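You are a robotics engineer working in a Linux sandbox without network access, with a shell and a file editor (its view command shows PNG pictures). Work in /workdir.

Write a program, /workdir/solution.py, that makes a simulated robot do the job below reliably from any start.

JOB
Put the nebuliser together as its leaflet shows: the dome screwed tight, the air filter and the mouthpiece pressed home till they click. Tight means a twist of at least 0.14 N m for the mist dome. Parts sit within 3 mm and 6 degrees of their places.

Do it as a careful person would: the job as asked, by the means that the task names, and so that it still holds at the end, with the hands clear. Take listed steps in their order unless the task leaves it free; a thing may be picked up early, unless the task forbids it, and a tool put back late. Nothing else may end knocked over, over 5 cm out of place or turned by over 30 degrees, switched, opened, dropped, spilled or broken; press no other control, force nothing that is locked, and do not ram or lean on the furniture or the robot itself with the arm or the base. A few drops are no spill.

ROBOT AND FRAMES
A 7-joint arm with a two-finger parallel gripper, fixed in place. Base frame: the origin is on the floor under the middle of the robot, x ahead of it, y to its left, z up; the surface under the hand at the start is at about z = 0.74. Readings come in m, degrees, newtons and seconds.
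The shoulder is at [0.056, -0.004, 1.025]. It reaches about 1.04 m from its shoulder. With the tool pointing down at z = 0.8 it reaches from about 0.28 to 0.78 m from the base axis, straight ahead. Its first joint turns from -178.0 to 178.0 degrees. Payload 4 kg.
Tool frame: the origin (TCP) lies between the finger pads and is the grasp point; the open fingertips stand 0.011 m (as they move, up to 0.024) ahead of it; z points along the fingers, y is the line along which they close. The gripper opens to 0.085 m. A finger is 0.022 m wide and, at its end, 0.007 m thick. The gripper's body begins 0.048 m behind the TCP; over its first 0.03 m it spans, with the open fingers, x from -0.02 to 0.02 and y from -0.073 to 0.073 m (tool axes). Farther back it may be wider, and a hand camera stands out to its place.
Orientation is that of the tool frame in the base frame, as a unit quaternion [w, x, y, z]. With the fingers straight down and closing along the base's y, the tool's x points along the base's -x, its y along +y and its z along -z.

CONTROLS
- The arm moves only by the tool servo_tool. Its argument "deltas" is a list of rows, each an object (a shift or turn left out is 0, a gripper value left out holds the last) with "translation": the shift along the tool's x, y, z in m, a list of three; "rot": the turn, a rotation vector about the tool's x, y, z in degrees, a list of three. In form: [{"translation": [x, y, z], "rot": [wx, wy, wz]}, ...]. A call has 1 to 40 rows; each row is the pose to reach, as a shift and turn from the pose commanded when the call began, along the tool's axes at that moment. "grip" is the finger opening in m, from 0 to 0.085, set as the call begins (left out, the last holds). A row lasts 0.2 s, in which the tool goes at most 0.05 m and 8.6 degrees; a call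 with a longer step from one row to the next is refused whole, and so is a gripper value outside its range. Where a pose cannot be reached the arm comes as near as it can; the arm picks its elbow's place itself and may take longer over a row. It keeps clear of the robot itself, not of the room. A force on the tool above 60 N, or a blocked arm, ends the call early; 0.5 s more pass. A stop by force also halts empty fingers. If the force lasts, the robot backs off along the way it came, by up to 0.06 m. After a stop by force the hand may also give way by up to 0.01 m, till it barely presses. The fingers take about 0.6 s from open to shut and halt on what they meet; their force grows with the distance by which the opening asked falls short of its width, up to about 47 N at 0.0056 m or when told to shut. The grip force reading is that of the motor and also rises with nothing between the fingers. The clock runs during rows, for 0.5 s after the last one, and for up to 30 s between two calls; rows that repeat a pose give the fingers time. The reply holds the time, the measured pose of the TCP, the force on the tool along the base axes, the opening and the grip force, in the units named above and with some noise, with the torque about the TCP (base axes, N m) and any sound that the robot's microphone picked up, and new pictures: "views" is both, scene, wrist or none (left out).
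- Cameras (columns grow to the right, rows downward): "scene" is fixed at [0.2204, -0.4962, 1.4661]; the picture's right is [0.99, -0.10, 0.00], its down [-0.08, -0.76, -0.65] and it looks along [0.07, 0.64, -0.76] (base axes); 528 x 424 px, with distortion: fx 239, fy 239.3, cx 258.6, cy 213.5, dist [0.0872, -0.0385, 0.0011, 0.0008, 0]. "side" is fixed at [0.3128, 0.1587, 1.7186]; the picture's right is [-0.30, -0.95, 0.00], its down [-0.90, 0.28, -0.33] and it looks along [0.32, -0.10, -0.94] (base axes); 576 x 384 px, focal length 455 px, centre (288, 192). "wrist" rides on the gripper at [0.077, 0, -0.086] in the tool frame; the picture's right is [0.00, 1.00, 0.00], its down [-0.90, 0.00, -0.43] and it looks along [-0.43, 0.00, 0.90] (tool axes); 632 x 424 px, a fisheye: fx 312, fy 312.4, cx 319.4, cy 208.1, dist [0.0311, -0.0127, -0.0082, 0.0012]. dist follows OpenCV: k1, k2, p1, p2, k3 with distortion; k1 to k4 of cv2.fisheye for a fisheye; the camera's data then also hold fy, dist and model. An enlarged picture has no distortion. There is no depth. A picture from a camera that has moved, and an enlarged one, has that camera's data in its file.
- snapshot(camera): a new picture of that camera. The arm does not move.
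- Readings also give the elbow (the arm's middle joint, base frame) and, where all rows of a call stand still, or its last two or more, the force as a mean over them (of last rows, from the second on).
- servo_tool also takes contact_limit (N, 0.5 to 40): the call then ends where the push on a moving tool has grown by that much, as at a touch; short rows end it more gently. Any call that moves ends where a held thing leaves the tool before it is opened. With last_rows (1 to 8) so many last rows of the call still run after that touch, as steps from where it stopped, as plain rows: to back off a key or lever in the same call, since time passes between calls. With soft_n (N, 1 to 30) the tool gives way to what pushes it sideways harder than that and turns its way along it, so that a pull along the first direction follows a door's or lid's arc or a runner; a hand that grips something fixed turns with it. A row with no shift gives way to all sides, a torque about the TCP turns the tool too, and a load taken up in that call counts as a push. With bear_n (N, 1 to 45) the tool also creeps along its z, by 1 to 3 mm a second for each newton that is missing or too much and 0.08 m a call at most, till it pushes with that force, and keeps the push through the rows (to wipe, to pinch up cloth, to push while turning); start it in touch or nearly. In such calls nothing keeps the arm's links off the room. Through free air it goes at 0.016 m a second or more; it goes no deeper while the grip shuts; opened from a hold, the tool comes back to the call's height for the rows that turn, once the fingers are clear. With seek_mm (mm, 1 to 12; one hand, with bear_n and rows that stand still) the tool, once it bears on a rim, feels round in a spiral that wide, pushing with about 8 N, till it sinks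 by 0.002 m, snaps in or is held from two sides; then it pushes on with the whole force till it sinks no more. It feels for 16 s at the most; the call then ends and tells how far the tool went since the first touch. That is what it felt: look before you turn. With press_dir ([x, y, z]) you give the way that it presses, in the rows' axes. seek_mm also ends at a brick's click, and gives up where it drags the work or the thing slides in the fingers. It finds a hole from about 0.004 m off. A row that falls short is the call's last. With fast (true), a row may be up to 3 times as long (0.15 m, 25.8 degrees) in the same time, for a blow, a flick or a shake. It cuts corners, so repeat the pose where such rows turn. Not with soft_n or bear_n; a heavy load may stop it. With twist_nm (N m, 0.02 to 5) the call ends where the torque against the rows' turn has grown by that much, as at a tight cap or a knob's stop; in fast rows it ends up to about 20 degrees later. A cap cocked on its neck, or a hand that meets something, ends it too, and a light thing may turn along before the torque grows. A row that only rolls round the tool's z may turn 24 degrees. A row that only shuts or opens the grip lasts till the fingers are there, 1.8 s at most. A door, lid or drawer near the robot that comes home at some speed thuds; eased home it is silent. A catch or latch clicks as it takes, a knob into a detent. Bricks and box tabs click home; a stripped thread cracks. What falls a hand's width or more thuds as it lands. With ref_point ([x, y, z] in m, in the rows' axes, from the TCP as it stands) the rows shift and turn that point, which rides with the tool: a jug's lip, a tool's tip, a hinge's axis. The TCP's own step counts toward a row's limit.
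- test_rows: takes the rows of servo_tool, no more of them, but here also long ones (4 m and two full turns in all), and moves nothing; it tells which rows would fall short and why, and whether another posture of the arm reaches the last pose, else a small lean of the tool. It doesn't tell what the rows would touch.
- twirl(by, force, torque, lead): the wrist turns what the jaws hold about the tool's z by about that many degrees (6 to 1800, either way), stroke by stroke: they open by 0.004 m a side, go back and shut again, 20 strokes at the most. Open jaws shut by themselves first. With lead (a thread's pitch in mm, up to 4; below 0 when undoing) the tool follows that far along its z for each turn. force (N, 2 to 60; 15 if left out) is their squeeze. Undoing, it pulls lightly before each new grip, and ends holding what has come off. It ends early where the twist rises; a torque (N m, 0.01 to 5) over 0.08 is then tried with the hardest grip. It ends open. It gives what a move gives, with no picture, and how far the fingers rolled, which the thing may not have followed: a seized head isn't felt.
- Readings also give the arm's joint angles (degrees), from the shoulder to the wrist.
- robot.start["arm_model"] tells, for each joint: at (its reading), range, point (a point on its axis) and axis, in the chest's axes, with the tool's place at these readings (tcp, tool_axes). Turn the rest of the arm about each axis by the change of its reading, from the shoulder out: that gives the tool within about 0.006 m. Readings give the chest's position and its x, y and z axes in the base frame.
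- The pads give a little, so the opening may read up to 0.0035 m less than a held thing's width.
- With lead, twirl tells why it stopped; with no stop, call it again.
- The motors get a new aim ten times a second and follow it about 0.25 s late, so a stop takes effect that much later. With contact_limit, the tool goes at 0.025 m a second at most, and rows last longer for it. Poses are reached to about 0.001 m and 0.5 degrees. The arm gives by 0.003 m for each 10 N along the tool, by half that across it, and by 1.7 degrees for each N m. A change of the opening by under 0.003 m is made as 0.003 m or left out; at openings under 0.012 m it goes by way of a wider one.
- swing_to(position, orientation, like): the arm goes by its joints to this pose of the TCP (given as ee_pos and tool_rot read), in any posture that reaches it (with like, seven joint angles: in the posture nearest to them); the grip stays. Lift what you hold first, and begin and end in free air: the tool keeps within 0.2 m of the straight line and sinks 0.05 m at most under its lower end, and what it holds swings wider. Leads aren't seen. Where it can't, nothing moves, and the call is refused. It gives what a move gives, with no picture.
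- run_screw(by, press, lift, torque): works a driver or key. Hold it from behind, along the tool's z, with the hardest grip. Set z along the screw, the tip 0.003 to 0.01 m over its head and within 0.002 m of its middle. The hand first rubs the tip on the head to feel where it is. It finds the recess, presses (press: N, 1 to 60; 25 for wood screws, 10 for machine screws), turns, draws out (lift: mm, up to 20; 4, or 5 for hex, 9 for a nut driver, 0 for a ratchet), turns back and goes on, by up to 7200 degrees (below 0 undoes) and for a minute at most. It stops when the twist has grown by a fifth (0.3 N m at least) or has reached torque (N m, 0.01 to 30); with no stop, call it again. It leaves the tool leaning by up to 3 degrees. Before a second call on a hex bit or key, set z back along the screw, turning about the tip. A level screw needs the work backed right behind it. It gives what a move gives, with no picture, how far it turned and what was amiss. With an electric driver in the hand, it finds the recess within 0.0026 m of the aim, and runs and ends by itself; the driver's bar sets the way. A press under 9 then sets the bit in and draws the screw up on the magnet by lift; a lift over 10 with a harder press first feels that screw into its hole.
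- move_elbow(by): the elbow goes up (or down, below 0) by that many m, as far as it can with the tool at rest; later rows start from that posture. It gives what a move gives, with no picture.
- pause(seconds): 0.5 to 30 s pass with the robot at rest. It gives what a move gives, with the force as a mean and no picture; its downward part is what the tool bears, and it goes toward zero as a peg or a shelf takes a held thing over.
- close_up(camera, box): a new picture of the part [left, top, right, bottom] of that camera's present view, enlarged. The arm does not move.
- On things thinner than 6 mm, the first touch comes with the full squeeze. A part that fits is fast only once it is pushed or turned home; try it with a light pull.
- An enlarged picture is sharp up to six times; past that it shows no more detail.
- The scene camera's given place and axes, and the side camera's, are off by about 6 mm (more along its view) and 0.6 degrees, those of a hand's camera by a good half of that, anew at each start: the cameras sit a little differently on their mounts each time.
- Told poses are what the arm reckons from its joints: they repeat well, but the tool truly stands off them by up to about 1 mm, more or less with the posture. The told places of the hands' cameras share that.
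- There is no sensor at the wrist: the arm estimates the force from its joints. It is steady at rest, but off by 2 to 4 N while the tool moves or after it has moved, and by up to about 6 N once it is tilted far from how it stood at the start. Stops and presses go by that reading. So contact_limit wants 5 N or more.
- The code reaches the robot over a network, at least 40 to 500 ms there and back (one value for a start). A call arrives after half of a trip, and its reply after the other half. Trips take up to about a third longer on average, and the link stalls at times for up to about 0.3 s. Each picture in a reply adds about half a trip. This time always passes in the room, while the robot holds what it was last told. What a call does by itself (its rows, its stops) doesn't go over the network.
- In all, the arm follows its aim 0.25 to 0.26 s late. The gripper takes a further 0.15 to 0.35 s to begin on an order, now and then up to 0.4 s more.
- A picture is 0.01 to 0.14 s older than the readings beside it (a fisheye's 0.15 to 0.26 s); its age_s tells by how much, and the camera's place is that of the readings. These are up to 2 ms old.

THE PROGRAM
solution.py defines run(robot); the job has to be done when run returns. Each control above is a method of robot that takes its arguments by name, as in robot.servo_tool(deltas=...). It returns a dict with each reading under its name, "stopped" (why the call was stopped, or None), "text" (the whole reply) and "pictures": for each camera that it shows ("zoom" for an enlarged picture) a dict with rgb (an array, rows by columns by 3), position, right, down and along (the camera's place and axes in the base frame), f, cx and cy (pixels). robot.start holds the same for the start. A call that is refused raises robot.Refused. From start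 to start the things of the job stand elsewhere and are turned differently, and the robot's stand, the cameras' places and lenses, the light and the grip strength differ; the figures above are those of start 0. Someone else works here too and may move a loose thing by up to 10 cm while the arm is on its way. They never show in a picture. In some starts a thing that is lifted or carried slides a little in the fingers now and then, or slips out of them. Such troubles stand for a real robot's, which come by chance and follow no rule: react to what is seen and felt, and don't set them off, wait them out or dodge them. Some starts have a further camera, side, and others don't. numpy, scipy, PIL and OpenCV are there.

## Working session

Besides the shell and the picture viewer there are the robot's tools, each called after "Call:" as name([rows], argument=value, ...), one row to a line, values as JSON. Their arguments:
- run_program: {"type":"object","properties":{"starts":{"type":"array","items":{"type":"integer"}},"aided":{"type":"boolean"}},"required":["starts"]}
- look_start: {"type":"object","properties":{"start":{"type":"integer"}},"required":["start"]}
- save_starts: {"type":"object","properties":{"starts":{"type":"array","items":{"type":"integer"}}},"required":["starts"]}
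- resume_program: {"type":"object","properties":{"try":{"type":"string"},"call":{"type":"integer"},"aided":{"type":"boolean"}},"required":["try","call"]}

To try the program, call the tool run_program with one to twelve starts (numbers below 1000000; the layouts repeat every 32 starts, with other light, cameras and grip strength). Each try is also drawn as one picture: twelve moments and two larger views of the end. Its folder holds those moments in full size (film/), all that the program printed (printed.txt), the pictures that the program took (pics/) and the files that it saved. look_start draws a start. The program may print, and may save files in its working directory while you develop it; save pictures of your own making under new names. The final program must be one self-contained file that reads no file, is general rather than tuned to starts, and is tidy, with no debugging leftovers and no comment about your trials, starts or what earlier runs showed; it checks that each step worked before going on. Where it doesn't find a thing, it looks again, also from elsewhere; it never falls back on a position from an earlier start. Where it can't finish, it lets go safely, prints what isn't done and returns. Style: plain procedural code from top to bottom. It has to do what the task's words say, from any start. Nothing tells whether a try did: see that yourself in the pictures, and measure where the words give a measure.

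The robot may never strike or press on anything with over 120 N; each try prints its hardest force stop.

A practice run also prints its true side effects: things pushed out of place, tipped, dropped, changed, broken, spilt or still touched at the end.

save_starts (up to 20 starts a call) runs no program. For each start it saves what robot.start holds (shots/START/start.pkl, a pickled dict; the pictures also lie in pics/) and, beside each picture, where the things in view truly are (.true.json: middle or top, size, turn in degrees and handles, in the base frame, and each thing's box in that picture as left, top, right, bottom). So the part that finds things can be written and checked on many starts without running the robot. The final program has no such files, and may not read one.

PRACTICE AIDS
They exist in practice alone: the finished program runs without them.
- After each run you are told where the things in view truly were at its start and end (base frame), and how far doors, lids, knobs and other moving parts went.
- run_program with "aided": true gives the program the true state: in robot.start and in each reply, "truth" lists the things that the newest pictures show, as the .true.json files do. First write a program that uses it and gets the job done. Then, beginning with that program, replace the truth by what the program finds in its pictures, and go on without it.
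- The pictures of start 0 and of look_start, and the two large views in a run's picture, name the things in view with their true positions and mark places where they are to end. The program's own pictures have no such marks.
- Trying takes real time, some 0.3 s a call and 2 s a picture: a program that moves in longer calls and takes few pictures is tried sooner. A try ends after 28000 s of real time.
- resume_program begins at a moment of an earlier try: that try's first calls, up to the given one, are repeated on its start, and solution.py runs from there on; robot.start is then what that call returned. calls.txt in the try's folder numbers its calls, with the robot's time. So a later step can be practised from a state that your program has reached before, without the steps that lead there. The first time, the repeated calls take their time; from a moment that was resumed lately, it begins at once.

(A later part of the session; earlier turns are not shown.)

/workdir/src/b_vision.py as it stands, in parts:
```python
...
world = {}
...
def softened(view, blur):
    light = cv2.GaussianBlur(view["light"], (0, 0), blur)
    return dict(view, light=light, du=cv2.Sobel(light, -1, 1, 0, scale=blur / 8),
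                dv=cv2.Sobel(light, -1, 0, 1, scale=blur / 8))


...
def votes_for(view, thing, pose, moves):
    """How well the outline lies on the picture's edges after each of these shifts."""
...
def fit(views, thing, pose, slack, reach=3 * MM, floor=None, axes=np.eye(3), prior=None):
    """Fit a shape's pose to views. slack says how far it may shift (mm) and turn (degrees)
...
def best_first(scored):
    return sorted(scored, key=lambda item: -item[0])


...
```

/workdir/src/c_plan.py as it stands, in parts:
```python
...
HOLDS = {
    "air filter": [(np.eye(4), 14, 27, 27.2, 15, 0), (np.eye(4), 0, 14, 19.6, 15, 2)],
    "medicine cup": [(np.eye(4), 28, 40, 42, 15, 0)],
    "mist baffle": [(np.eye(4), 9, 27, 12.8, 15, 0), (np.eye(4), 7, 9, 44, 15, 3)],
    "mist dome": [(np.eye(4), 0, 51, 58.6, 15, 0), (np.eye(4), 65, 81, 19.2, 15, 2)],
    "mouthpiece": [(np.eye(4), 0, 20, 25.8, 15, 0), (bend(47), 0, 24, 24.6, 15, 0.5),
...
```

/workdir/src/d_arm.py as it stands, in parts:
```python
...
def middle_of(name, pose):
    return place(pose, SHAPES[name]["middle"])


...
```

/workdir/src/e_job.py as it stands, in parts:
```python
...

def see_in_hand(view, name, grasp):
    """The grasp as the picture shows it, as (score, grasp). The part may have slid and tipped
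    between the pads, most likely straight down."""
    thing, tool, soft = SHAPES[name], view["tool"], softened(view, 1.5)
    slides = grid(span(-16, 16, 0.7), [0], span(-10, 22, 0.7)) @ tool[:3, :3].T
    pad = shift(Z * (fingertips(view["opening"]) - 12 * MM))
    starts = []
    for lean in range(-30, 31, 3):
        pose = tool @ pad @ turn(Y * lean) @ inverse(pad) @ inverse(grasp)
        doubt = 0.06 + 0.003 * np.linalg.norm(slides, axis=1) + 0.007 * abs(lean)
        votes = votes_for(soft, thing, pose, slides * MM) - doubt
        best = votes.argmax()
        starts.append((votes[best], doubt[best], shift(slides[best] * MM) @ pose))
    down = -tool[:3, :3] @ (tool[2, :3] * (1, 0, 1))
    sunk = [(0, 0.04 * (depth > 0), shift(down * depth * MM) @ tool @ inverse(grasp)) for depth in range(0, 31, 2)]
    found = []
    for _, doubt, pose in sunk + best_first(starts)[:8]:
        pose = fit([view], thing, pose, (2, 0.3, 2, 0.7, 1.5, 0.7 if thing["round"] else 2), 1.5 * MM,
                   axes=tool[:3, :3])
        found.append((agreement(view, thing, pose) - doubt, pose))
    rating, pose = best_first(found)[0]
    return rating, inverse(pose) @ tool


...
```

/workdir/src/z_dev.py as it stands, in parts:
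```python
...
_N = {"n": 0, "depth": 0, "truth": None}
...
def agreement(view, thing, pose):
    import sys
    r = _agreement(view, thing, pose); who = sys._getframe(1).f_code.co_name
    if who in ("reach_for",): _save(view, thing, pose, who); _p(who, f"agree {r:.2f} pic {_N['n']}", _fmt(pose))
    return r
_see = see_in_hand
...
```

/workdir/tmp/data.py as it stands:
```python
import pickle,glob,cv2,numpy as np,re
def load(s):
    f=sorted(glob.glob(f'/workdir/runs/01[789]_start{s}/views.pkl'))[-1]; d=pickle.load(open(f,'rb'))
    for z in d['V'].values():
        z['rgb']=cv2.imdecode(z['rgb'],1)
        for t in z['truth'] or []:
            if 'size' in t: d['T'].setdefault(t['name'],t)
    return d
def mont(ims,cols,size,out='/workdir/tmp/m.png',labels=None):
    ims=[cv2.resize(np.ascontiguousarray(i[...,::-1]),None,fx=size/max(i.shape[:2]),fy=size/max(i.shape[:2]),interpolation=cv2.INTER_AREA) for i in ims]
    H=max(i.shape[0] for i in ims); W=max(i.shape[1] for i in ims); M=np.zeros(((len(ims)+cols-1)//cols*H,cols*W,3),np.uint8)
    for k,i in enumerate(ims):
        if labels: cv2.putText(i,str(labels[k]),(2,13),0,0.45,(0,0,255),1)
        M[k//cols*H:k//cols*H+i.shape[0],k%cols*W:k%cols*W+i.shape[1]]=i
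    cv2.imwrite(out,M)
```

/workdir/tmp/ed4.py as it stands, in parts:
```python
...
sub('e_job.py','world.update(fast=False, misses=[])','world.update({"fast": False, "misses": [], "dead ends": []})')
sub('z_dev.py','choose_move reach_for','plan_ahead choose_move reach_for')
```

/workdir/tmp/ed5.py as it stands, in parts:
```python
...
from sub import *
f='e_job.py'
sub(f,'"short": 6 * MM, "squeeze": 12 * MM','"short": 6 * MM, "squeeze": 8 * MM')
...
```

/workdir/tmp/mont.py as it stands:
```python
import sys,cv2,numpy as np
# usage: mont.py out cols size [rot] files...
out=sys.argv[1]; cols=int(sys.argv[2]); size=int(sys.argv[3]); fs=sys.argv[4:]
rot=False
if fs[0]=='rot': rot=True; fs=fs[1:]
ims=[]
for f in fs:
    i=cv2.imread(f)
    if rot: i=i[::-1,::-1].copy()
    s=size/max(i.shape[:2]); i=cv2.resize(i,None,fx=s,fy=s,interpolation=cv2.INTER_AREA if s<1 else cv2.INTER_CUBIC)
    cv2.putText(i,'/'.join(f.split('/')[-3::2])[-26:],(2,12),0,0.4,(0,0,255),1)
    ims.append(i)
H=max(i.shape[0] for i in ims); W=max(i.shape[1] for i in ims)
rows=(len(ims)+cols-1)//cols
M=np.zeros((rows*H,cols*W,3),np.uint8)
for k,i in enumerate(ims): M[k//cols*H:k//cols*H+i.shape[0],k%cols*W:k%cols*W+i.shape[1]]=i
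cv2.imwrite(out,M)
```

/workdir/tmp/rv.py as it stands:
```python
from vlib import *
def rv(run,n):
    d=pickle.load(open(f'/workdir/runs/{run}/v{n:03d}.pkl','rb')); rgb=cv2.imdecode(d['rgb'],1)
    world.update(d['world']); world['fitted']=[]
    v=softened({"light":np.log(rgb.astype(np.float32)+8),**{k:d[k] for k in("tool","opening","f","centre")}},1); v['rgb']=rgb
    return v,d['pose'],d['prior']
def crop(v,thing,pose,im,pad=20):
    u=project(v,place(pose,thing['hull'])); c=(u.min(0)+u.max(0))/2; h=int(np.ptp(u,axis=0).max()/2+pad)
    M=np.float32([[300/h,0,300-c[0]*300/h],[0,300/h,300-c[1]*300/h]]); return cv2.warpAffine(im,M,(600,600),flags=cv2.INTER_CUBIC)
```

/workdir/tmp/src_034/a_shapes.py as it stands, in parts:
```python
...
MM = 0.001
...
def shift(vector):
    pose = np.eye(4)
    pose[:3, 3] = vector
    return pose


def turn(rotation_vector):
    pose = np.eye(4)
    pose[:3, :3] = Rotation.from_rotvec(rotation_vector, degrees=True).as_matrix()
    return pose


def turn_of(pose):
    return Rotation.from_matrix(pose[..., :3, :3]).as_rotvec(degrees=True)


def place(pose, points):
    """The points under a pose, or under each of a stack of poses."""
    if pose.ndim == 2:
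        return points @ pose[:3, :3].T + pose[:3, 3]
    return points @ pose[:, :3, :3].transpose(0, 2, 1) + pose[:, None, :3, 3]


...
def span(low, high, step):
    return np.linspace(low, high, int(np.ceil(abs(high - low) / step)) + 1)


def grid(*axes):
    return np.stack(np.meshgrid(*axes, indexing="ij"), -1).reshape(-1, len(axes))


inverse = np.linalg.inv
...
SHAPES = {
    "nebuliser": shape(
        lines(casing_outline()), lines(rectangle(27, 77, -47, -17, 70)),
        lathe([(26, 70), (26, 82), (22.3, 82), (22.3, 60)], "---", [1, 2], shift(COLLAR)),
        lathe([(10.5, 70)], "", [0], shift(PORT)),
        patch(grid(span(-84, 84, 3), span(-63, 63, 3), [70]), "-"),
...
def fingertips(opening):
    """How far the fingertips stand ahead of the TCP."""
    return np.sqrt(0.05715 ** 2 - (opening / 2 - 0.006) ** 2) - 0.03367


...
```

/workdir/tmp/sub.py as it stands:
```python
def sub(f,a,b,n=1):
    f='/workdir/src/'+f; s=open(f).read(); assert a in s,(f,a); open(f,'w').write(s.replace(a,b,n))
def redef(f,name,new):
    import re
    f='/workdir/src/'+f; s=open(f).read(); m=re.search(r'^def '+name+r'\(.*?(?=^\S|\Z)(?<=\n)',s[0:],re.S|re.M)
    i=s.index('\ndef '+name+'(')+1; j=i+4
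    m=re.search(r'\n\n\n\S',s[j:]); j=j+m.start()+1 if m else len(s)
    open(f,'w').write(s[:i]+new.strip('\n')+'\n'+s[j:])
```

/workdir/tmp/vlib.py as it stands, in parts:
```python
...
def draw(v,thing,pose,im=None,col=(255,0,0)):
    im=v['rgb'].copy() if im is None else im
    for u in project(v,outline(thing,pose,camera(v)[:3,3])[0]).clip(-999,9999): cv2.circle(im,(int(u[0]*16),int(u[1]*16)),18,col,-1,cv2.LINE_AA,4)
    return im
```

```bash
cd /workdir; cat tmp/vlib.py; cat > tmp/h2.py <<'E'
import pickle,os
rows=pickle.load(open('tmp/hands.pkl','rb'))
low=[r for r in rows if r[1]=='mouthpiece' and r[3]<0.66 and os.path.exists(f'{r[0]}/v{r[4]:03d}.pkl')]
for r in low: print(r)
import glob
fs=[glob.glob(f'{r[0]}/d{r[4]:03d}_*.jpg')[0] for r in low if r[2]=='True']
print(' '.join(fs), file=open('tmp/fs.txt','w'))
E
python tmp/h2.py; python tmp/mont.py tmp/m.png 5 400 $(cat tmp/fs.txt)
```

```text
import sys,time
from data import *
exec(''.join(open(f).read() for f in sorted(glob.glob('/workdir/src/[a-e]_*.py'))))
np.set_printoptions(suppress=True,precision=2,linewidth=220)
NAME={'peg':'drying peg','leaflet':'nebuliser leaflet'}
def mv(z):
    v=make_view(z,z['tp'],z['width']); v['rgb']=z['rgb']; return v
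def setup(s,cal=True):
    d=load(s); V={k:mv(z) for k,z in d['V'].items()}
    world.clear(); world.update(mount=MOUNT,table=.74,poses={})
    L=np.concatenate([V[f's{i}']['light'][::8,::8].reshape(-1,3) for i in range(6)]); world['grey']=np.median(L[L[:,1]>np.median(L[:,1])],0)
    world['mount']=pickle.load(open('/workdir/tmp/mounts.pkl','rb'))[s]
    return V,d['T']
def draw(v,thing,pose,im=None,col=(255,0,0)):
    im=v['rgb'].copy() if im is None else im
    for u in project(v,outline(thing,pose,camera(v)[:3,3])[0]).clip(-999,9999): cv2.circle(im,(int(u[0]*16),int(u[1]*16)),18,col,-1,cv2.LINE_AA,4)
    return im
('runs/027_start15', 'mouthpiece', 'True', 0.44, 49, '[ 6.2  0.1 -6.3] [ 0.2 -3.8 -0.4]')
('runs/027_start15', 'mouthpiece', 'True', 0.65, 50, '[ 0.   0.  11.7] [-0.2 -0.9 -0. ]')
('runs/027_start15', 'mouthpiece', 'False', 0.62, 51, '[-0. -0.  0.] [ 0.1 -0.   0. ]')
('runs/027_start15', 'mouthpiece', 'False', 0.58, 52, '[ 0.1 -0.  -0.1] [-0.  -0.1  0.1]')
('runs/027_start15', 'mouthpiece', 'True', 0.65, 57, '[ 0.4 -0.2 -0.9] [-0.4 -0.2 -0.1]')
('runs/027_start16', 'mouthpiece', 'False', 0.19, 47, '[0. 0. 0.] [0. 0. 0.]')
('runs/027_start17', 'mouthpiece', 'True', 0.64, 47, '[ 0.6 -0.2  0. ] [ 0.5  0.9 -0.8]')
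('runs/027_start18', 'mouthpiece', 'False', 0.65, 43, '[-1.7  0.8  1.5] [ 0.3 -0.9  1.3]')
('runs/027_start19', 'mouthpiece', 'False', 0.51, 46, '[-0.9  0.7  1.6] [ 0.   0.1 -1.7]')
('runs/028_start22', 'mouthpiece', 'True', 0.59, 87, '[ 5.6 -0.1 -7.1] [-0.  -3.5 -0.3]')
('runs/028_start24', 'mouthpiece', 'True', 0.62, 52, '[ 0.7 -0.1 -1.1] [-0.1  0.5 -1.1]')
('runs/028_start24', 'mouthpiece', 'False', 0.64, 53, '[2.2 0.3 1.2] [ 0.2  0.8 -0.4]')
('runs/028_start24', 'mouthpiece', 'True', 0.35, 58, '[ 0.  -0.3  0.4] [ 0.  -0.6 -1.6]')
('runs/028_start27', 'mouthpiece', 'False', 0.34, 46, '[ 0.1 -0.1  1. ] [-0.  -0.1 -1.1]')
('runs/028_start29', 'mouthpiece', 'True', 0.59, 61, '[ 0.2 -0.  -1. ] [ 0.   0.7 -0.2]')
('runs/028_start29', 'mouthpiece', 'True', 0.65, 108, '[ 0.1 -0.  -1.1] [-0.1  0.1 -0.4]')
('runs/034_start22', 'mouthpiece', 'True', 0.61, 53, '[ 12.   -0.2 -10.1] [-0.1  5.8 -1.3]')
('runs/034_start22', 'mouthpiece', 'True', 0.55, 54, '[ 0.  -0.1 -0.1] [ 0.   0.  -0.1]')
('runs/034_start22', 'mouthpiece', 'True', 0.55, 55, '[-0.1 -0.  -0. ] [ 0.   0.1 -0. ]')
('runs/034_start22', 'mouthpiece', 'True', 0.53, 56, '[ 0.1  0.  -0.1] [ 0.  -0.1  0.1]')
('runs/034_start22', 'mouthpiece', 'True', 0.37, 67, '[-0.8 -0.  -0. ] [0.1 0.6 0.1]')
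('runs/034_start22', 'mouthpiece', 'False', 0.47, 68, '[-0.8  0.  -0.3] [0.1 0.7 0.5]')
('runs/034_start22', 'mouthpiece', 'True', 0.31, 72, '[-0.6  0.  -0.2] [ 0.2 -0.6  0.6]')
('runs/034_start22', 'mouthpiece', 'False', 0.43, 73, '[-1.1  0.1  0.7] [ 0.2 -0.7  1. ]')
('runs/034_start22', 'mouthpiece', 'True', 0.32, 93, '[-0.2  0.1 -0.6] [0.2 0.4 0.8]')
('runs/034_start22', 'mouthpiece', 'False', 0.45, 94, '[-0.7  0.   0.2] [0.1 0.5 0.3]')
('runs/036_start37', 'mouthpiece', 'False', 0.63, 49, '[0.1 0.2 1.4] [-0.1  0.6  1.5]')
('runs/036_start37', 'mouthpiece', 'True', 0.63, 53, '[-1.  -0.1  0.9] [-0.1  0.3 -0.5]')
('runs/036_start43', 'mouthpiece', 'True', 0.39, 53, '[-0.3  0.2 -0.6] [0.3 0.2 1.3]')
('runs/036_start43', 'mouthpiece', 'False', 0.51, 54, '[  7.2  -0.  -10.1] [-0.3 -4.1 -1. ]')
('runs/036_start43', 'mouthpiece', 'False', 0.57, 55, '[-0.2 -0.1  0.4] [-0.2 -0.5 -1. ]')
('runs/036_start43', 'mouthpiece', 'False', 0.52, 56, '[ 0.5 -0.  -0.7] [ 0.  -0.3  0.2]')
('runs/036_start43', 'mouthpiece', 'False', 0.56, 57, '[ 0.5 -0.1 -0.1] [0.1 0.1 0.1]')
('runs/036_start43', 'mouthpiece', 'False', 0.6, 58, '[ 0.1 -0.  -0.1] [ 0.1 -0.1  0.3]')
('runs/036_start43', 'mouthpiece', 'False', 0.56, 59, '[ 0.1 -0.  -0.1] [ 0.  -0.1  0.1]')
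('runs/036_start43', 'mouthpiece', 'False', 0.54, 60, '[-0.  -0.   0.2] [-0.  -0.2 -0.2]')
```

View /workdir/tmp/m.png

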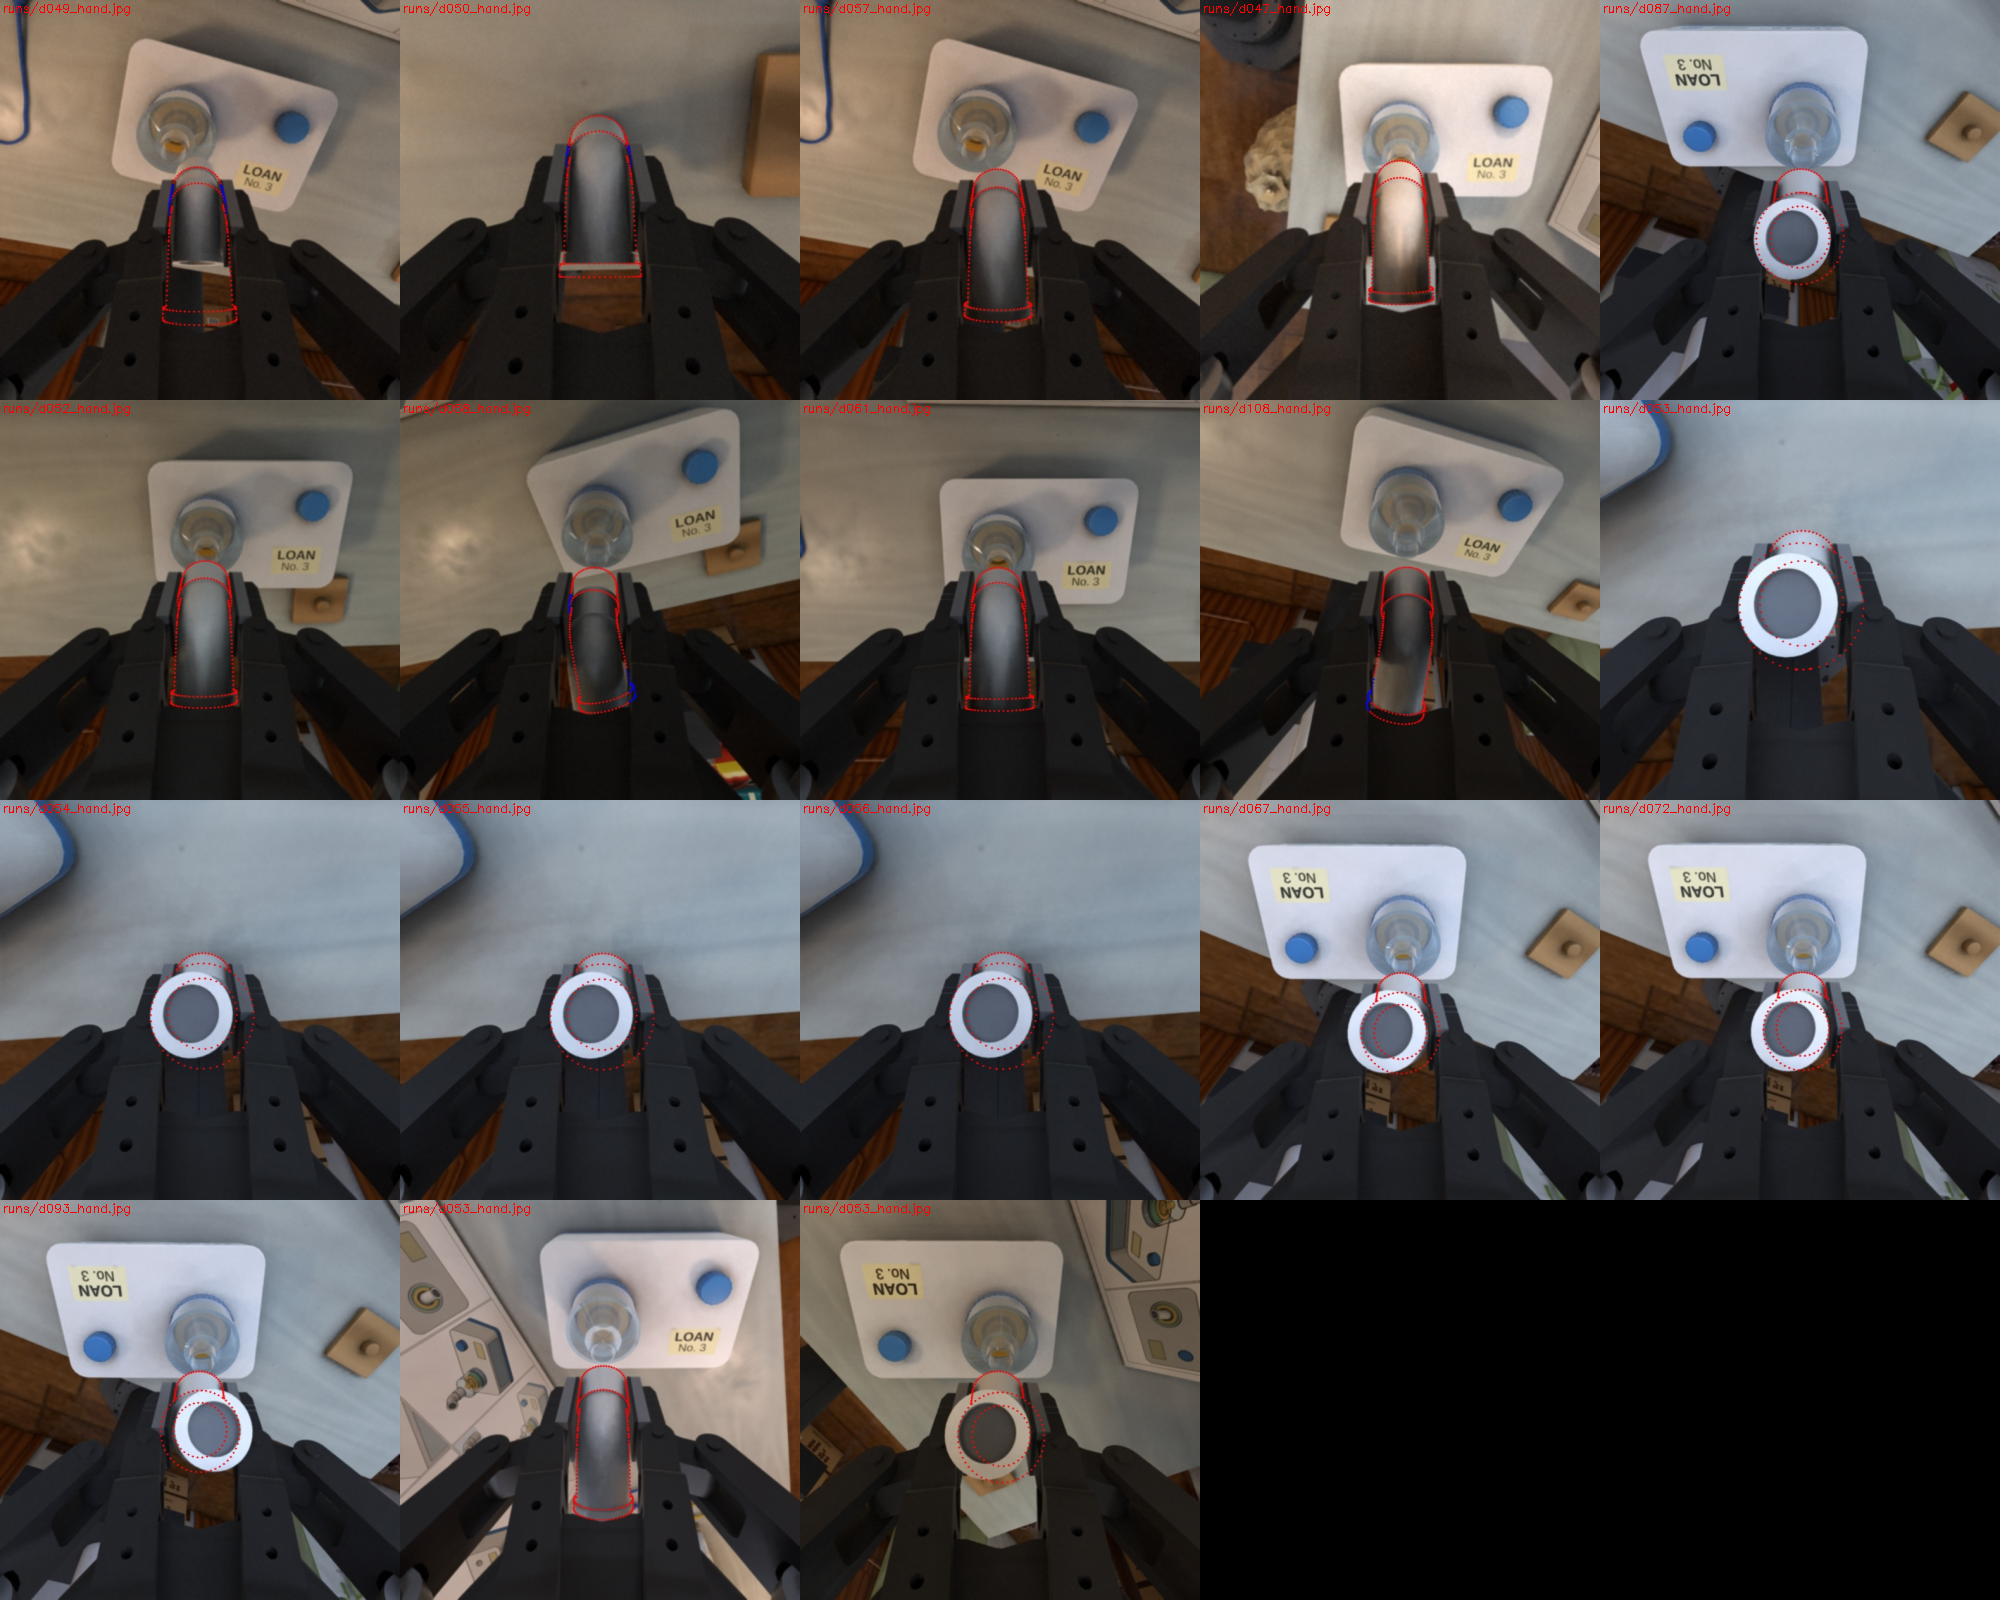

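```bash
cd /workdir; cp -r src tmp/src_036; cat > tmp/e9.py <<'E'
from sub import *
redef('e_job.py','see_in_hand','''
def see_in_hand(view, name, grasp, width):
    """The grasp as the picture shows it, as (score, grasp). The part may have slid, tipped and
    rolled between the pads; most likely it slid straight down."""
    thing, tool, soft = SHAPES[name], view["tool"], softened(view, 1.5)
    frame = next(hold[0] for hold in HOLDS[name] if hold[3] * MM == width)
    slides = grid(span(-16, 16, 0.7), [0], span(-10, 22, 0.7)) @ tool[:3, :3].T
    pad = shift(Z * (fingertips(view["opening"]) - 12 * MM))
    down = -tool[:3, :3] @ (tool[2, :3] * (1, 0, 1))
    starts, sunk = [], []
    for spin in [0] if thing["round"] else range(-20, 21, 4):
        held = inverse(grasp) @ frame @ turn(Z * spin) @ inverse(frame)
        for lean in range(-30, 31, 3):
            pose = tool @ pad @ turn(Y * lean) @ inverse(pad) @ held
            doubt = 0.06 + 0.003 * np.linalg.norm(slides, axis=1) + 0.007 * abs(lean) + 0.005 * abs(spin)
            votes = votes_for(soft, thing, pose, slides * MM) - doubt
            best = votes.argmax()
            starts.append((votes[best], doubt[best], shift(slides[best] * MM) @ pose))
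        sunk += [(0, 0.04 * (depth > 0) + 0.005 * abs(spin), shift(down * depth * MM) @ tool @ held)
                 for depth in range(0, 31 if spin == 0 else 1, 2)]
    found = []
    for _, doubt, pose in sunk + best_first(starts)[:8]:
        pose = fit([view], thing, pose, (2, 0.3, 2, 0.7, 1.5, 0.7 if thing["round"] else 2), 1.5 * MM,
                   axes=tool[:3, :3])
        found.append((agreement(view, thing, pose) - doubt, pose))
    rating, pose = best_first(found)[0]
    return rating, inverse(pose) @ tool
''')
sub('e_job.py','see_in_hand(view, name, grasp)\n        if home','see_in_hand(view, name, grasp, width)\n        if home')
sub('z_dev.py','def see_in_hand(view, name, grasp):\n    _N["prior"] = grasp; r = _see(view, name, grasp)','def see_in_hand(view, name, grasp, width):\n    _N["prior"] = grasp; r = _see(view, name, grasp, width)')
E
cd tmp; python e9.py; cat > t30.py <<'E'
from rv import *
import os
rows=[r for r in pickle.load(open('hands.pkl','rb')) if r[1]=='mouthpiece' and os.path.exists(f'/workdir/{r[0]}/v{r[4]:03d}.pkl')]
part=int(sys.argv[1])
for r in rows[part::2]:
    v,pose,prior=rv(r[0][5:],r[4])
    if prior is None: continue
    world['poses'].pop('mouthpiece',None)
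    # which hold
    best=None
    for h in HOLDS['mouthpiece']:
        rel=inverse(prior)@h[0]
        e=abs(rel[1,2])*50+abs(rel[1,3])/MM+abs(v['opening']/MM-h[3])*.5
        if h[3]<30:
            mid=place(rel,Z*10*MM); e+=np.linalg.norm(mid-Z*5*MM)/MM*.1
        if best is None or e<best[0]: best=(e,h)
    t=time.process_time()
    s,g=see_in_hand(v,'mouthpiece',prior,best[1][3]*MM)
    th=SHAPES['mouthpiece']; new=v['tool']@inverse(g)
    a=agreement(v,th,new); d=inverse(new)@pose
    big=np.linalg.norm(turn_of(d))>1.5 or np.linalg.norm(middle_of('mouthpiece',new)-middle_of('mouthpiece',pose))>1*MM
    print(r[0][5:],r[4],r[2],f'w{best[1][3]:.1f} old {r[3]:.2f} new {a:.2f} s {s:.2f}','vs prior',(place(inverse(g),th['middle'])-place(inverse(prior),th['middle']))*1000,turn_of(inverse(g)@prior),'DIFF' if big else '',f'{time.process_time()-t:.0f}s',flush=True)
    if big: cv2.imwrite(f'h_{r[0][5:]}_{r[4]}.png',crop(v,th,new,draw(v,th,new))[...,::-1])
E
rm -f h_*.png; export OMP_NUM_THREADS=1; (python t30.py 0 > o0.txt 2>&1 &  python t30.py 1 > o1.txt 2>&1; wait); cat o0.txt o1.txt | sort -V | grep -c .; cat o0.txt o1.txt | sort -V | grep "DIFF\|Error\|new 0.[0-5]"
```

```text
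142
027_start14 39 False w25.8 old 0.88 new 0.92 s 0.90 vs prior [ 0.08  0.17 -0.58] [ 2.89  1.25 -0.96] DIFF 7s
027_start15 49 True w25.8 old 0.44 new 0.67 s 0.63 vs prior [-3.84 -0.01 22.64] [ 0.09 -0.75  0.65] DIFF 8s
027_start15 50 True w25.8 old 0.65 new 0.81 s 0.77 vs prior [-5.63 -0.02 21.34] [-0.13  1.04  0.61] DIFF 9s
027_start15 52 False w24.6 old 0.58 new 0.70 s 0.66 vs prior [-4.07  0.23  7.77] [0.47 0.55 0.56] DIFF 7s
027_start15 53 False w24.6 old 0.79 new 0.73 s 0.69 vs prior [-4.83  0.04  8.67] [0.12 1.2  0.31] DIFF 6s
027_start16 47 False w25.8 old 0.19 new 0.38 s 0.25 vs prior [-15.85   0.13   0.9 ] [-0.01 -3.05  0.36] DIFF 8s
027_start16 51 False w25.8 old 0.84 new 0.87 s 0.85 vs prior [0.31 0.29 0.26] [ 2.67  1.79 -0.38] DIFF 8s
027_start18 50 False w25.8 old 0.76 new 0.79 s 0.77 vs prior [ 0.38 -0.06 -0.17] [ 3.62 -0.01  2.08] DIFF 11s
028_start21 41 False w25.8 old 0.82 new 0.86 s 0.84 vs prior [-0.17  0.13  0.82] [3.65 0.89 0.31] DIFF 7s
028_start21 45 False w25.8 old 0.89 new 0.91 s 0.89 vs prior [-0.33 -0.09  0.96] [ 2.5   1.78 -1.65] DIFF 7s
028_start22 45 False w25.8 old 0.81 new 0.93 s 0.85 vs prior [ 0.04 -0.43 -0.87] [-14.89  -1.49   5.97] DIFF 7s
028_start22 46 False w25.8 old 0.85 new 0.88 s 0.86 vs prior [-0.1   0.1   0.34] [-2.28 -1.33  1.93] DIFF 7s
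028_start22 67 False w25.8 old 0.78 new 0.90 s 0.86 vs prior [ 0.55 -0.05  2.45] [ 7.29  1.88 -4.05] DIFF 8s
028_start22 68 False w25.8 old 0.79 new 0.81 s 0.79 vs prior [-0.35  0.15  0.91] [-3.31 -1.95  1.06] DIFF 7s
028_start22 72 False w25.8 old 0.82 new 0.92 s 0.88 vs prior [ 0.53  0.15 -1.1 ] [-7.33 -2.15  3.91] DIFF 10s
028_start22 79 False w25.8 old 0.88 new 0.92 s 0.90 vs prior [ 0.34 -0.09  0.65] [-3.92  0.87 -0.99] DIFF 7s
028_start22 83 False w24.6 old 0.77 new 0.79 s 0.77 vs prior [-0.51 -0.2   1.57] [3.24 0.47 0.47] DIFF 10s
028_start22 87 True w25.8 old 0.59 new 0.82 s 0.80 vs prior [ 0.16 -0.99  0.24] [-1.12 -0.53 -6.99] DIFF 8s
028_start23 52 False w24.6 old 0.67 new 0.74 s 0.70 vs prior [-0.82  1.02  1.32] [ 2.68  1.53 -7.68] DIFF 5s
028_start24 58 True w25.8 old 0.35 new 0.48 s 0.44 vs prior [-0.06 -1.55  0.09] [ 0.67 -0.54  6.59] DIFF 7s
028_start25 46 False w24.6 old 0.82 new 0.84 s 0.82 vs prior [0.18 0.02 0.95] [ 2.96 -0.63 -3.35] DIFF 8s
028_start26 46 False w25.8 old 0.75 new 0.90 s 0.84 vs prior [ 0.26 -0.38  0.96] [11.26 -0.7  -5.86] DIFF 7s
028_start26 47 False w25.8 old 0.71 new 0.75 s 0.73 vs prior [-0.03 -0.02  0.47] [ 3.48  2.28 -0.65] DIFF 8s
028_start27 42 False w25.8 old 0.85 new 0.89 s 0.87 vs prior [-0.19  0.04  2.57] [ 4.4  -2.56  0.02] DIFF 7s
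028_start27 46 False w25.8 old 0.34 new 0.34 s 0.34 vs prior [ 0.15 -0.14  1.01] [-0.05 -0.1  -1.11]  7s
028_start28 50 True w25.8 old 0.70 new 0.75 s 0.73 vs prior [ 1.12  0.35 -1.  ] [-0.62  0.01 -1.69] DIFF 7s
028_start29 53 False w24.6 old 0.79 new 0.90 s 0.84 vs prior [-0.57 -0.46 -1.74] [-11.38   2.49  -2.44] DIFF 8s
028_start29 61 True w25.8 old 0.59 new 0.59 s 0.59 vs prior [ 0.19 -0.05 -0.97] [ 0.04  0.7  -0.24]  7s
028_start29 108 True w25.8 old 0.65 new 0.69 s 0.67 vs prior [ 0.04 -0.52 -0.79] [0.69 0.28 2.95] DIFF 8s
028_start30 54 False w24.6 old 0.68 new 0.86 s 0.74 vs prior [-1.49 -0.21  0.39] [-7.96  3.37  0.77] DIFF 8s
028_start30 65 True w25.8 old 0.67 new 0.69 s 0.67 vs prior [ 1.05 -0.48 -1.25] [0.84 0.06 0.29] DIFF 7s
034_start9 41 False w25.8 old 0.87 new 0.91 s 0.89 vs prior [0.56 0.12 0.69] [ 3.11  1.27 -1.04] DIFF 7s
034_start22 44 False w25.8 old 0.75 new 0.80 s 0.78 vs prior [-0.43  0.03  1.32] [ 3.39  2.14 -0.7 ] DIFF 8s
034_start22 53 True w25.8 old 0.61 new 0.89 s 0.81 vs prior [-0.41 -2.26 -0.3 ] [  3.7   -1.07 -11.14] DIFF 5s
034_start22 54 True w25.8 old 0.55 new 0.93 s 0.77 vs prior [-8.71 -1.16 12.39] [-0.07  3.57 -9.87] DIFF 6s
034_start22 55 True w25.8 old 0.55 new 0.91 s 0.74 vs prior [-8.88 -1.43 12.65] [ 0.34  3.59 -8.72] DIFF 5s
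034_start22 56 True w25.8 old 0.53 new 0.93 s 0.74 vs prior [-8.68 -1.1  12.71] [-0.16  3.63 -9.25] DIFF 5s
034_start22 62 False w25.8 old 0.74 new 0.75 s 0.60 vs prior [-1.01 -0.6  10.21] [-3.9   4.19  0.52] DIFF 7s
034_start22 67 True w25.8 old 0.37 new 0.88 s 0.84 vs prior [ 0.72 -1.59 -1.64] [ -0.71  -0.78 -11.89] DIFF 5s
034_start22 68 False w25.8 old 0.47 new 0.89 s 0.85 vs prior [ 0.68 -1.58 -1.6 ] [ -0.72  -0.74 -11.64] DIFF 6s
034_start22 72 True w25.8 old 0.31 new 0.87 s 0.83 vs prior [-0.09 -1.41 -1.07] [ -0.78  -0.85 -10.62] DIFF 5s
034_start22 73 False w25.8 old 0.43 new 0.89 s 0.85 vs prior [-0.32 -1.75 -0.82] [-0.19 -0.86 -9.76] DIFF 6s
034_start22 77 True w25.8 old 1.00 new 0.88 s 0.86 vs prior [-0.17 -0.03 -0.26] [0.83 0.07 0.15] DIFF 5s
034_start22 85 False w25.8 old 0.80 new 0.83 s 0.81 vs prior [-0.08 -0.28  0.3 ] [ 3.44 -1.78  0.45] DIFF 8s
034_start22 89 False w24.6 old 0.82 new 0.85 s 0.83 vs prior [ 0.02 -0.03  1.28] [ 2.92  1.11 -1.85] DIFF 6s
034_start22 93 True w25.8 old 0.32 new 0.85 s 0.79 vs prior [ 0.79  1.66 -1.65] [ 0.41 -0.69 13.22] DIFF 7s
034_start22 94 False w25.8 old 0.45 new 0.88 s 0.84 vs prior [ 0.57  1.9  -1.46] [ 0.46 -0.61 11.35] DIFF 5s
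034_start29 47 False w24.6 old 0.70 new 0.73 s 0.71 vs prior [0.53 0.05 0.32] [3.24 0.43 2.52] DIFF 7s
036_start36 48 False w25.8 old 0.80 new 0.86 s 0.84 vs prior [0.08 0.16 0.86] [3.89 0.31 1.36] DIFF 7s
036_start43 53 True w25.8 old 0.39 new 0.93 s 0.89 vs prior [ 0.31 -1.54 -0.82] [-0.11 -0.99 -8.68] DIFF 5s
036_start43 54 False w25.8 old 0.51 new 0.89 s 0.87 vs prior [ 0.28 -1.45 -0.81] [-0.67 -0.96 -7.65] DIFF 5s
036_start43 55 False w25.8 old 0.57 new 0.92 s 0.79 vs prior [-6.96 -1.45  9.03] [ 0.52  2.56 -7.59] DIFF 5s
036_start43 56 False w25.8 old 0.52 new 0.91 s 0.76 vs prior [-6.7  -1.32  8.8 ] [ 0.67  3.43 -6.36] DIFF 5s
036_start43 57 False w25.8 old 0.56 new 0.94 s 0.81 vs prior [-6.39 -1.4   9.61] [ 0.65  2.5  -7.37] DIFF 5s
036_start43 58 False w25.8 old 0.60 new 0.95 s 0.82 vs prior [-6.76 -1.33  9.65] [ 0.61  2.37 -7.46] DIFF 5s
036_start43 59 False w25.8 old 0.56 new 0.94 s 0.80 vs prior [-6.82 -1.31  9.82] [ 0.56  2.44 -7.8 ] DIFF 5s
036_start43 60 False w25.8 old 0.54 new 0.94 s 0.80 vs prior [-6.94 -1.28  9.93] [ 0.54  2.48 -7.92] DIFF 5s
```

```bash
cd /workdir; ls runs/036_start43 | grep -v "^d[0-9]\|^v[0-9]"; python tmp/mont.py tmp/m.png 5 380 tmp/h_036_start43_53.png tmp/h_036_start43_56.png tmp/h_034_start22_93.png tmp/h_028_start24_58.png tmp/h_028_start22_45.png tmp/h_028_start26_46.png tmp/h_028_start29_53.png tmp/h_028_start30_54.png tmp/h_027_start16_47.png tmp/h_028_start29_108.png tmp/h_028_start28_50.png tmp/h_028_start23_52.png tmp/h_034_start22_62.png tmp/h_034_start22_77.png tmp/h_028_start30_65.png
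```

```text
calls.txt
film
film.png
log.txt
pics
printed.txt
solution.py
```

View /workdir/tmp/m.png

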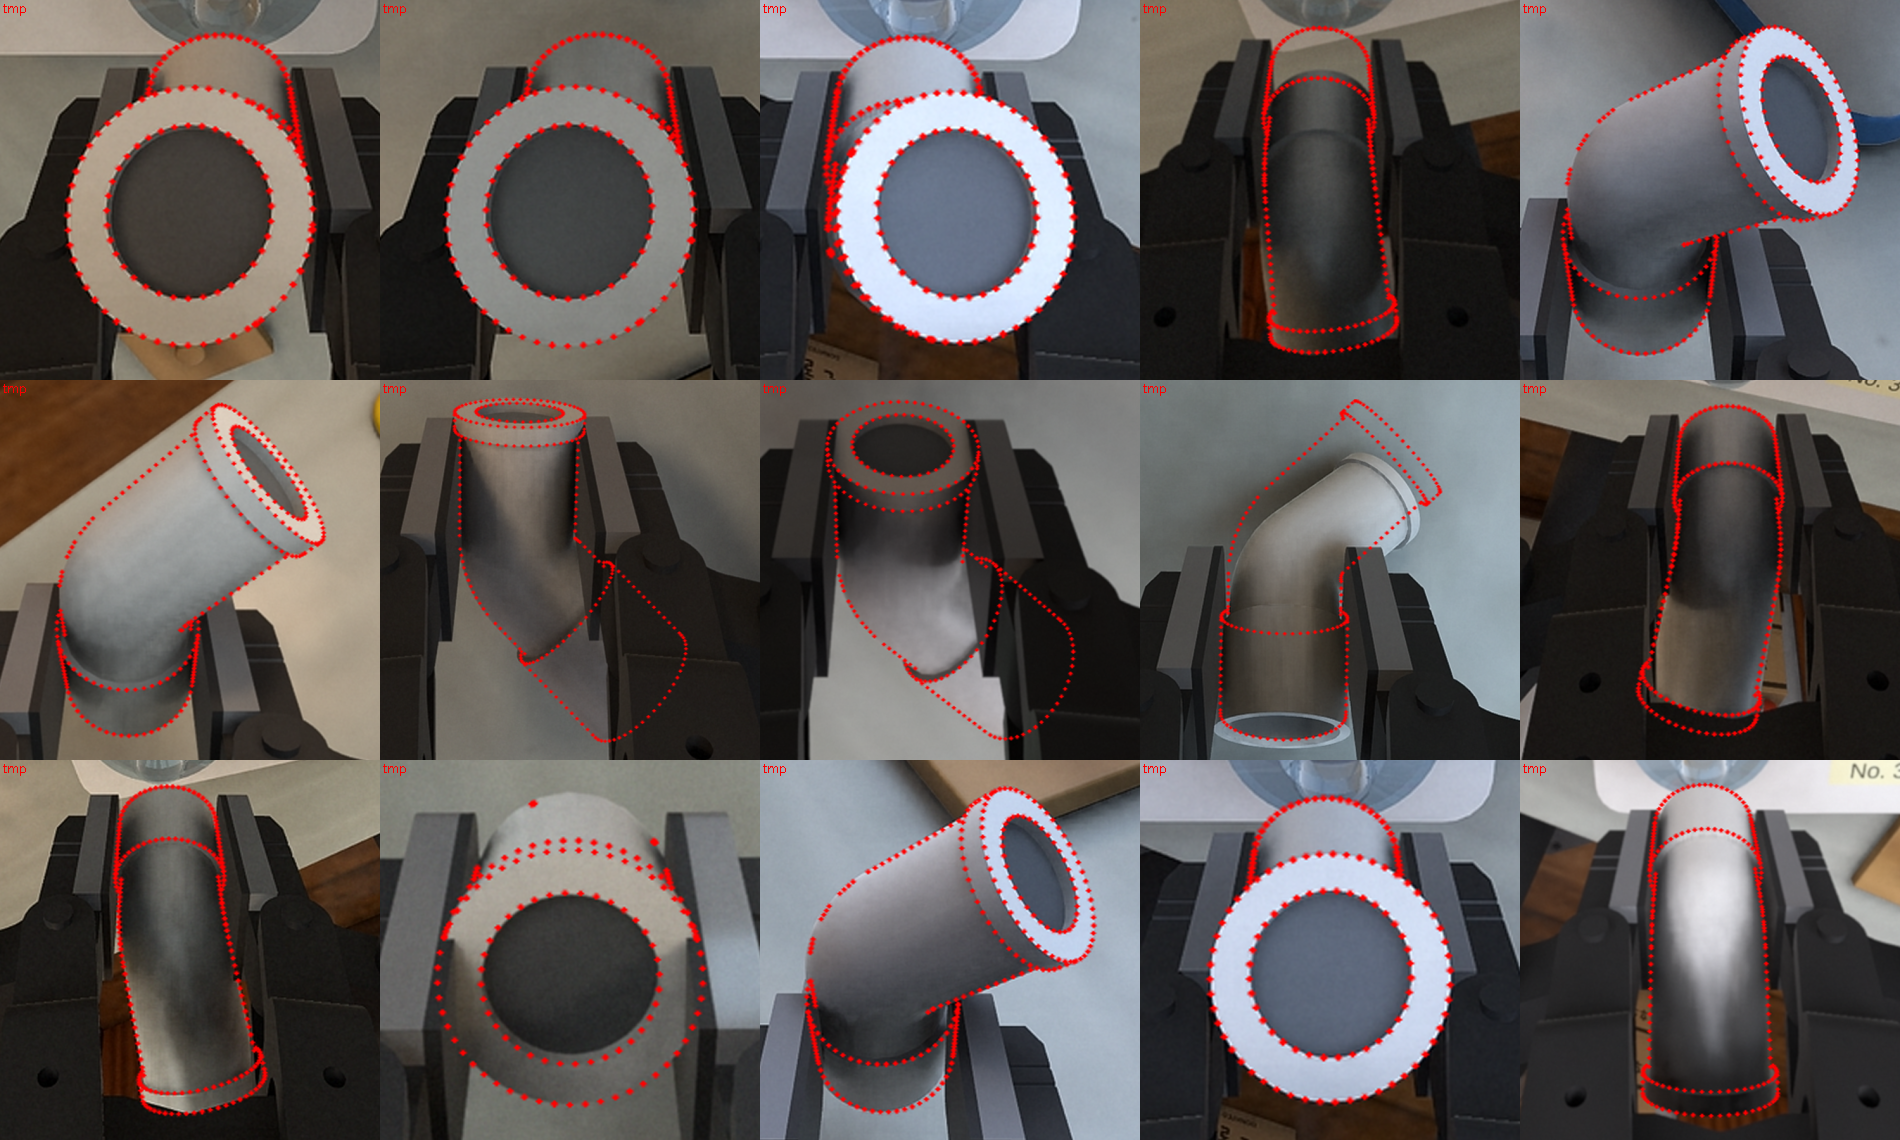

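```bash
cd /workdir; for r in runs/027_* runs/028_* runs/034_* runs/036_*; do f=$r/log.txt; [ -f $f ] || f=$r/printed.txt; echo "$(basename $r) $(grep '< off_seat' $f | tail -1)"; done; tail -5 runs/036_start43/calls.txt; cat runs/036_start43/printed.txt | tail
```

```text
027_start13  < off_seat (0.0001,0.0007,0.0723) 0s
027_start14  < off_seat (0.0001,0.0010,1.1761) 0s
027_start15  < off_seat (0.0002,0.0011,0.5765) 0s
027_start16  < off_seat (0.0001,0.0002,0.4678) 0s
027_start17  < off_seat (0.0003,-0.0005,2.0292) 0s
027_start18  < off_seat (0.0000,0.0007,0.8853) 0s
027_start19  < off_seat (0.0005,0.0002,1.3669) 0s
027_start20  < off_seat (0.0003,0.0007,1.1132) 0s
028_start21  < off_seat (0.0003,0.0011,0.8001) 0s
028_start22  < off_seat (0.1697,-0.1360,25.7890) 0s
028_start23  < off_seat (0.0001,0.0008,0.4545) 0s
028_start24  < off_seat (0.0051,-0.0631,178.5586) 0s
028_start25  < off_seat (0.0005,0.0008,0.4298) 0s
028_start26  < off_seat (0.0004,0.0014,0.3162) 0s
028_start27  < off_seat (0.0003,0.0009,0.4604) 0s
028_start28  < off_seat (0.0004,0.0016,0.6001) 0s
028_start29  < off_seat (0.0003,0.0008,0.2508) 0s
028_start30  < off_seat (0.0004,0.0004,0.6940) 0s
028_start31  < off_seat (0.0003,0.0010,1.4902) 0s
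034_start0  < off_seat (0.1771,-0.1550,165.9430) 0s
034_start22  < off_seat (0.0003,0.0011,0.3241) 0s
034_start24  < off_seat (0.0003,0.0010,1.4357) 0s
034_start29  < off_seat (0.0001,0.0010,0.5368) 0s
034_start7  < off_seat (0.0005,0.0005,0.9506) 0s
034_start9  < off_seat (0.0006,0.0011,0.9824) 0s
036_start32  < off_seat (0.0004,0.0012,1.1176) 0s
036_start33  < off_seat (0.0004,0.0010,0.7158) 0s
036_start34  < off_seat (0.0001,0.0005,0.1985) 0s
036_start35  < off_seat (0.0001,0.0009,0.4348) 0s
036_start36  < off_seat (0.0004,0.0008,0.6637) 0s
036_start37  < off_seat (0.0002,0.0010,0.7396) 0s
036_start38  < off_seat (0.0003,0.0011,0.4261) 0s
036_start39  < off_seat (0.0003,0.0003,0.5408) 0s
036_start40  < off_seat (0.0004,0.0002,1.5512) 0s
036_start41  < off_seat (0.0005,0.0010,0.4815) 0s
036_start42  < off_seat (0.0001,0.0004,0.2507) 0s
036_start43  < off_seat (0.0009,0.0004,1.1403) 0s
557 1047.5 s test_rows
558 1050.5 s servo_tool
559 1050.7 s close_up
560 1055.7 s servo_tool
561 1059.4 s swing_to
The nebuliser is assembled.
```

```bash
cd /workdir/tmp; cp o0.txt p0.txt; cp o1.txt p1.txt; python -c "
from sub import *
sub('e_job.py','span(-10, 22, 0.7)','span(-18, 22, 0.7)')"; rm -f h_*.png; export OMP_NUM_THREADS=1; (timeout 570 python t30.py 0 > o0.txt 2>&1 &  timeout 570 python t30.py 1 > o1.txt 2>&1; wait); cat p0.txt p1.txt | sort -V | sed -E 's/ [0-9]+s$//' > a.txt; cat o0.txt o1.txt | sort -V | sed -E 's/ [0-9]+s$//' > b.txt; wc -l a.txt b.txt; paste <(cut -d' ' -f1,2,8,10 a.txt) <(cut -d' ' -f1,2,8,10- b.txt) | awk '($3-$7>0.03||$7-$3>0.03)'
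```

```text
  142 a.txt
  131 b.txt
  273 total
036_start43 45 0.88 0.88	
036_start43 49 0.89 0.89	
036_start43 53 0.93 0.89	
036_start43 54 0.89 0.87	
036_start43 55 0.92 0.79	
036_start43 56 0.91 0.76	
036_start43 57 0.94 0.81	
036_start43 58 0.95 0.82	
036_start43 59 0.94 0.80	
036_start43 60 0.94 0.80	
036_start43 64 0.93 0.93	
```

```bash
cd /workdir; grep -il "refus\|Traceback" runs/0[23]*/printed.txt | head; grep -i -h "refus" runs/0[23]*/printed.txt runs/0[23]*/calls.txt | sort | uniq -c | head; grep -c swing_to runs/036*/calls.txt; grep -h "swing_to" runs/036*/log.txt | sed -E 's/.* q //' | sort | uniq -c | sort -rn | head -20
```

```text
runs/020_start2/printed.txt
runs/036_start32/calls.txt:5
runs/036_start33/calls.txt:6
runs/036_start34/calls.txt:5
runs/036_start35/calls.txt:6
runs/036_start36/calls.txt:6
runs/036_start37/calls.txt:5
runs/036_start38/calls.txt:5
runs/036_start39/calls.txt:6
runs/036_start40/calls.txt:5
runs/036_start41/calls.txt:5
runs/036_start42/calls.txt:5
runs/036_start43/calls.txt:6
      8 [0, -6, 0, 109, 0, 57, 0] None []
      7 [1, -6, 1, 109, 0, 57, 0] None []
      4 [3, -6, 3, 109, 0, 57, 0] None []
      4 [2, -6, 2, 109, 0, 57, 0] None []
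      4 [-1, -6, -1, 109, 0, 56, 1] None []
      3 [-2, -6, -2, 109, 0, 57, 0] None []
      3 [-1, -6, -1, 109, 0, 56, 0] None []
      2 [2, -6, 2, 109, 0, 56, 0] None []
      2 [-4, -6, -4, 109, -1, 57, 1] None []
      2 [-4, -6, -3, 109, -1, 57, 1] None []
      2 [-2, -6, -1, 109, 0, 57, 1] None []
      1 [4, -6, 4, 109, 1, 56, -1] None []
      1 [4, -6, 4, 109, 0, 57, 0] None []
      1 [4, -6, 4, 109, 0, 56, 0] None []
      1 [1, -6, 1, 109, 0, 56, 0] None []
      1 [1, -6, 0, 109, 1, 57, -1] None []
      1 [0, -6, 1, 110, 0, 56, 0] None []
      1 [0, -6, 1, 109, 0, 57, 0] None []
      1 [0, -6, 0, 109, 0, 56, 0] None []
      1 [-6, -6, -5, 109, -1, 56, 2] None []
```

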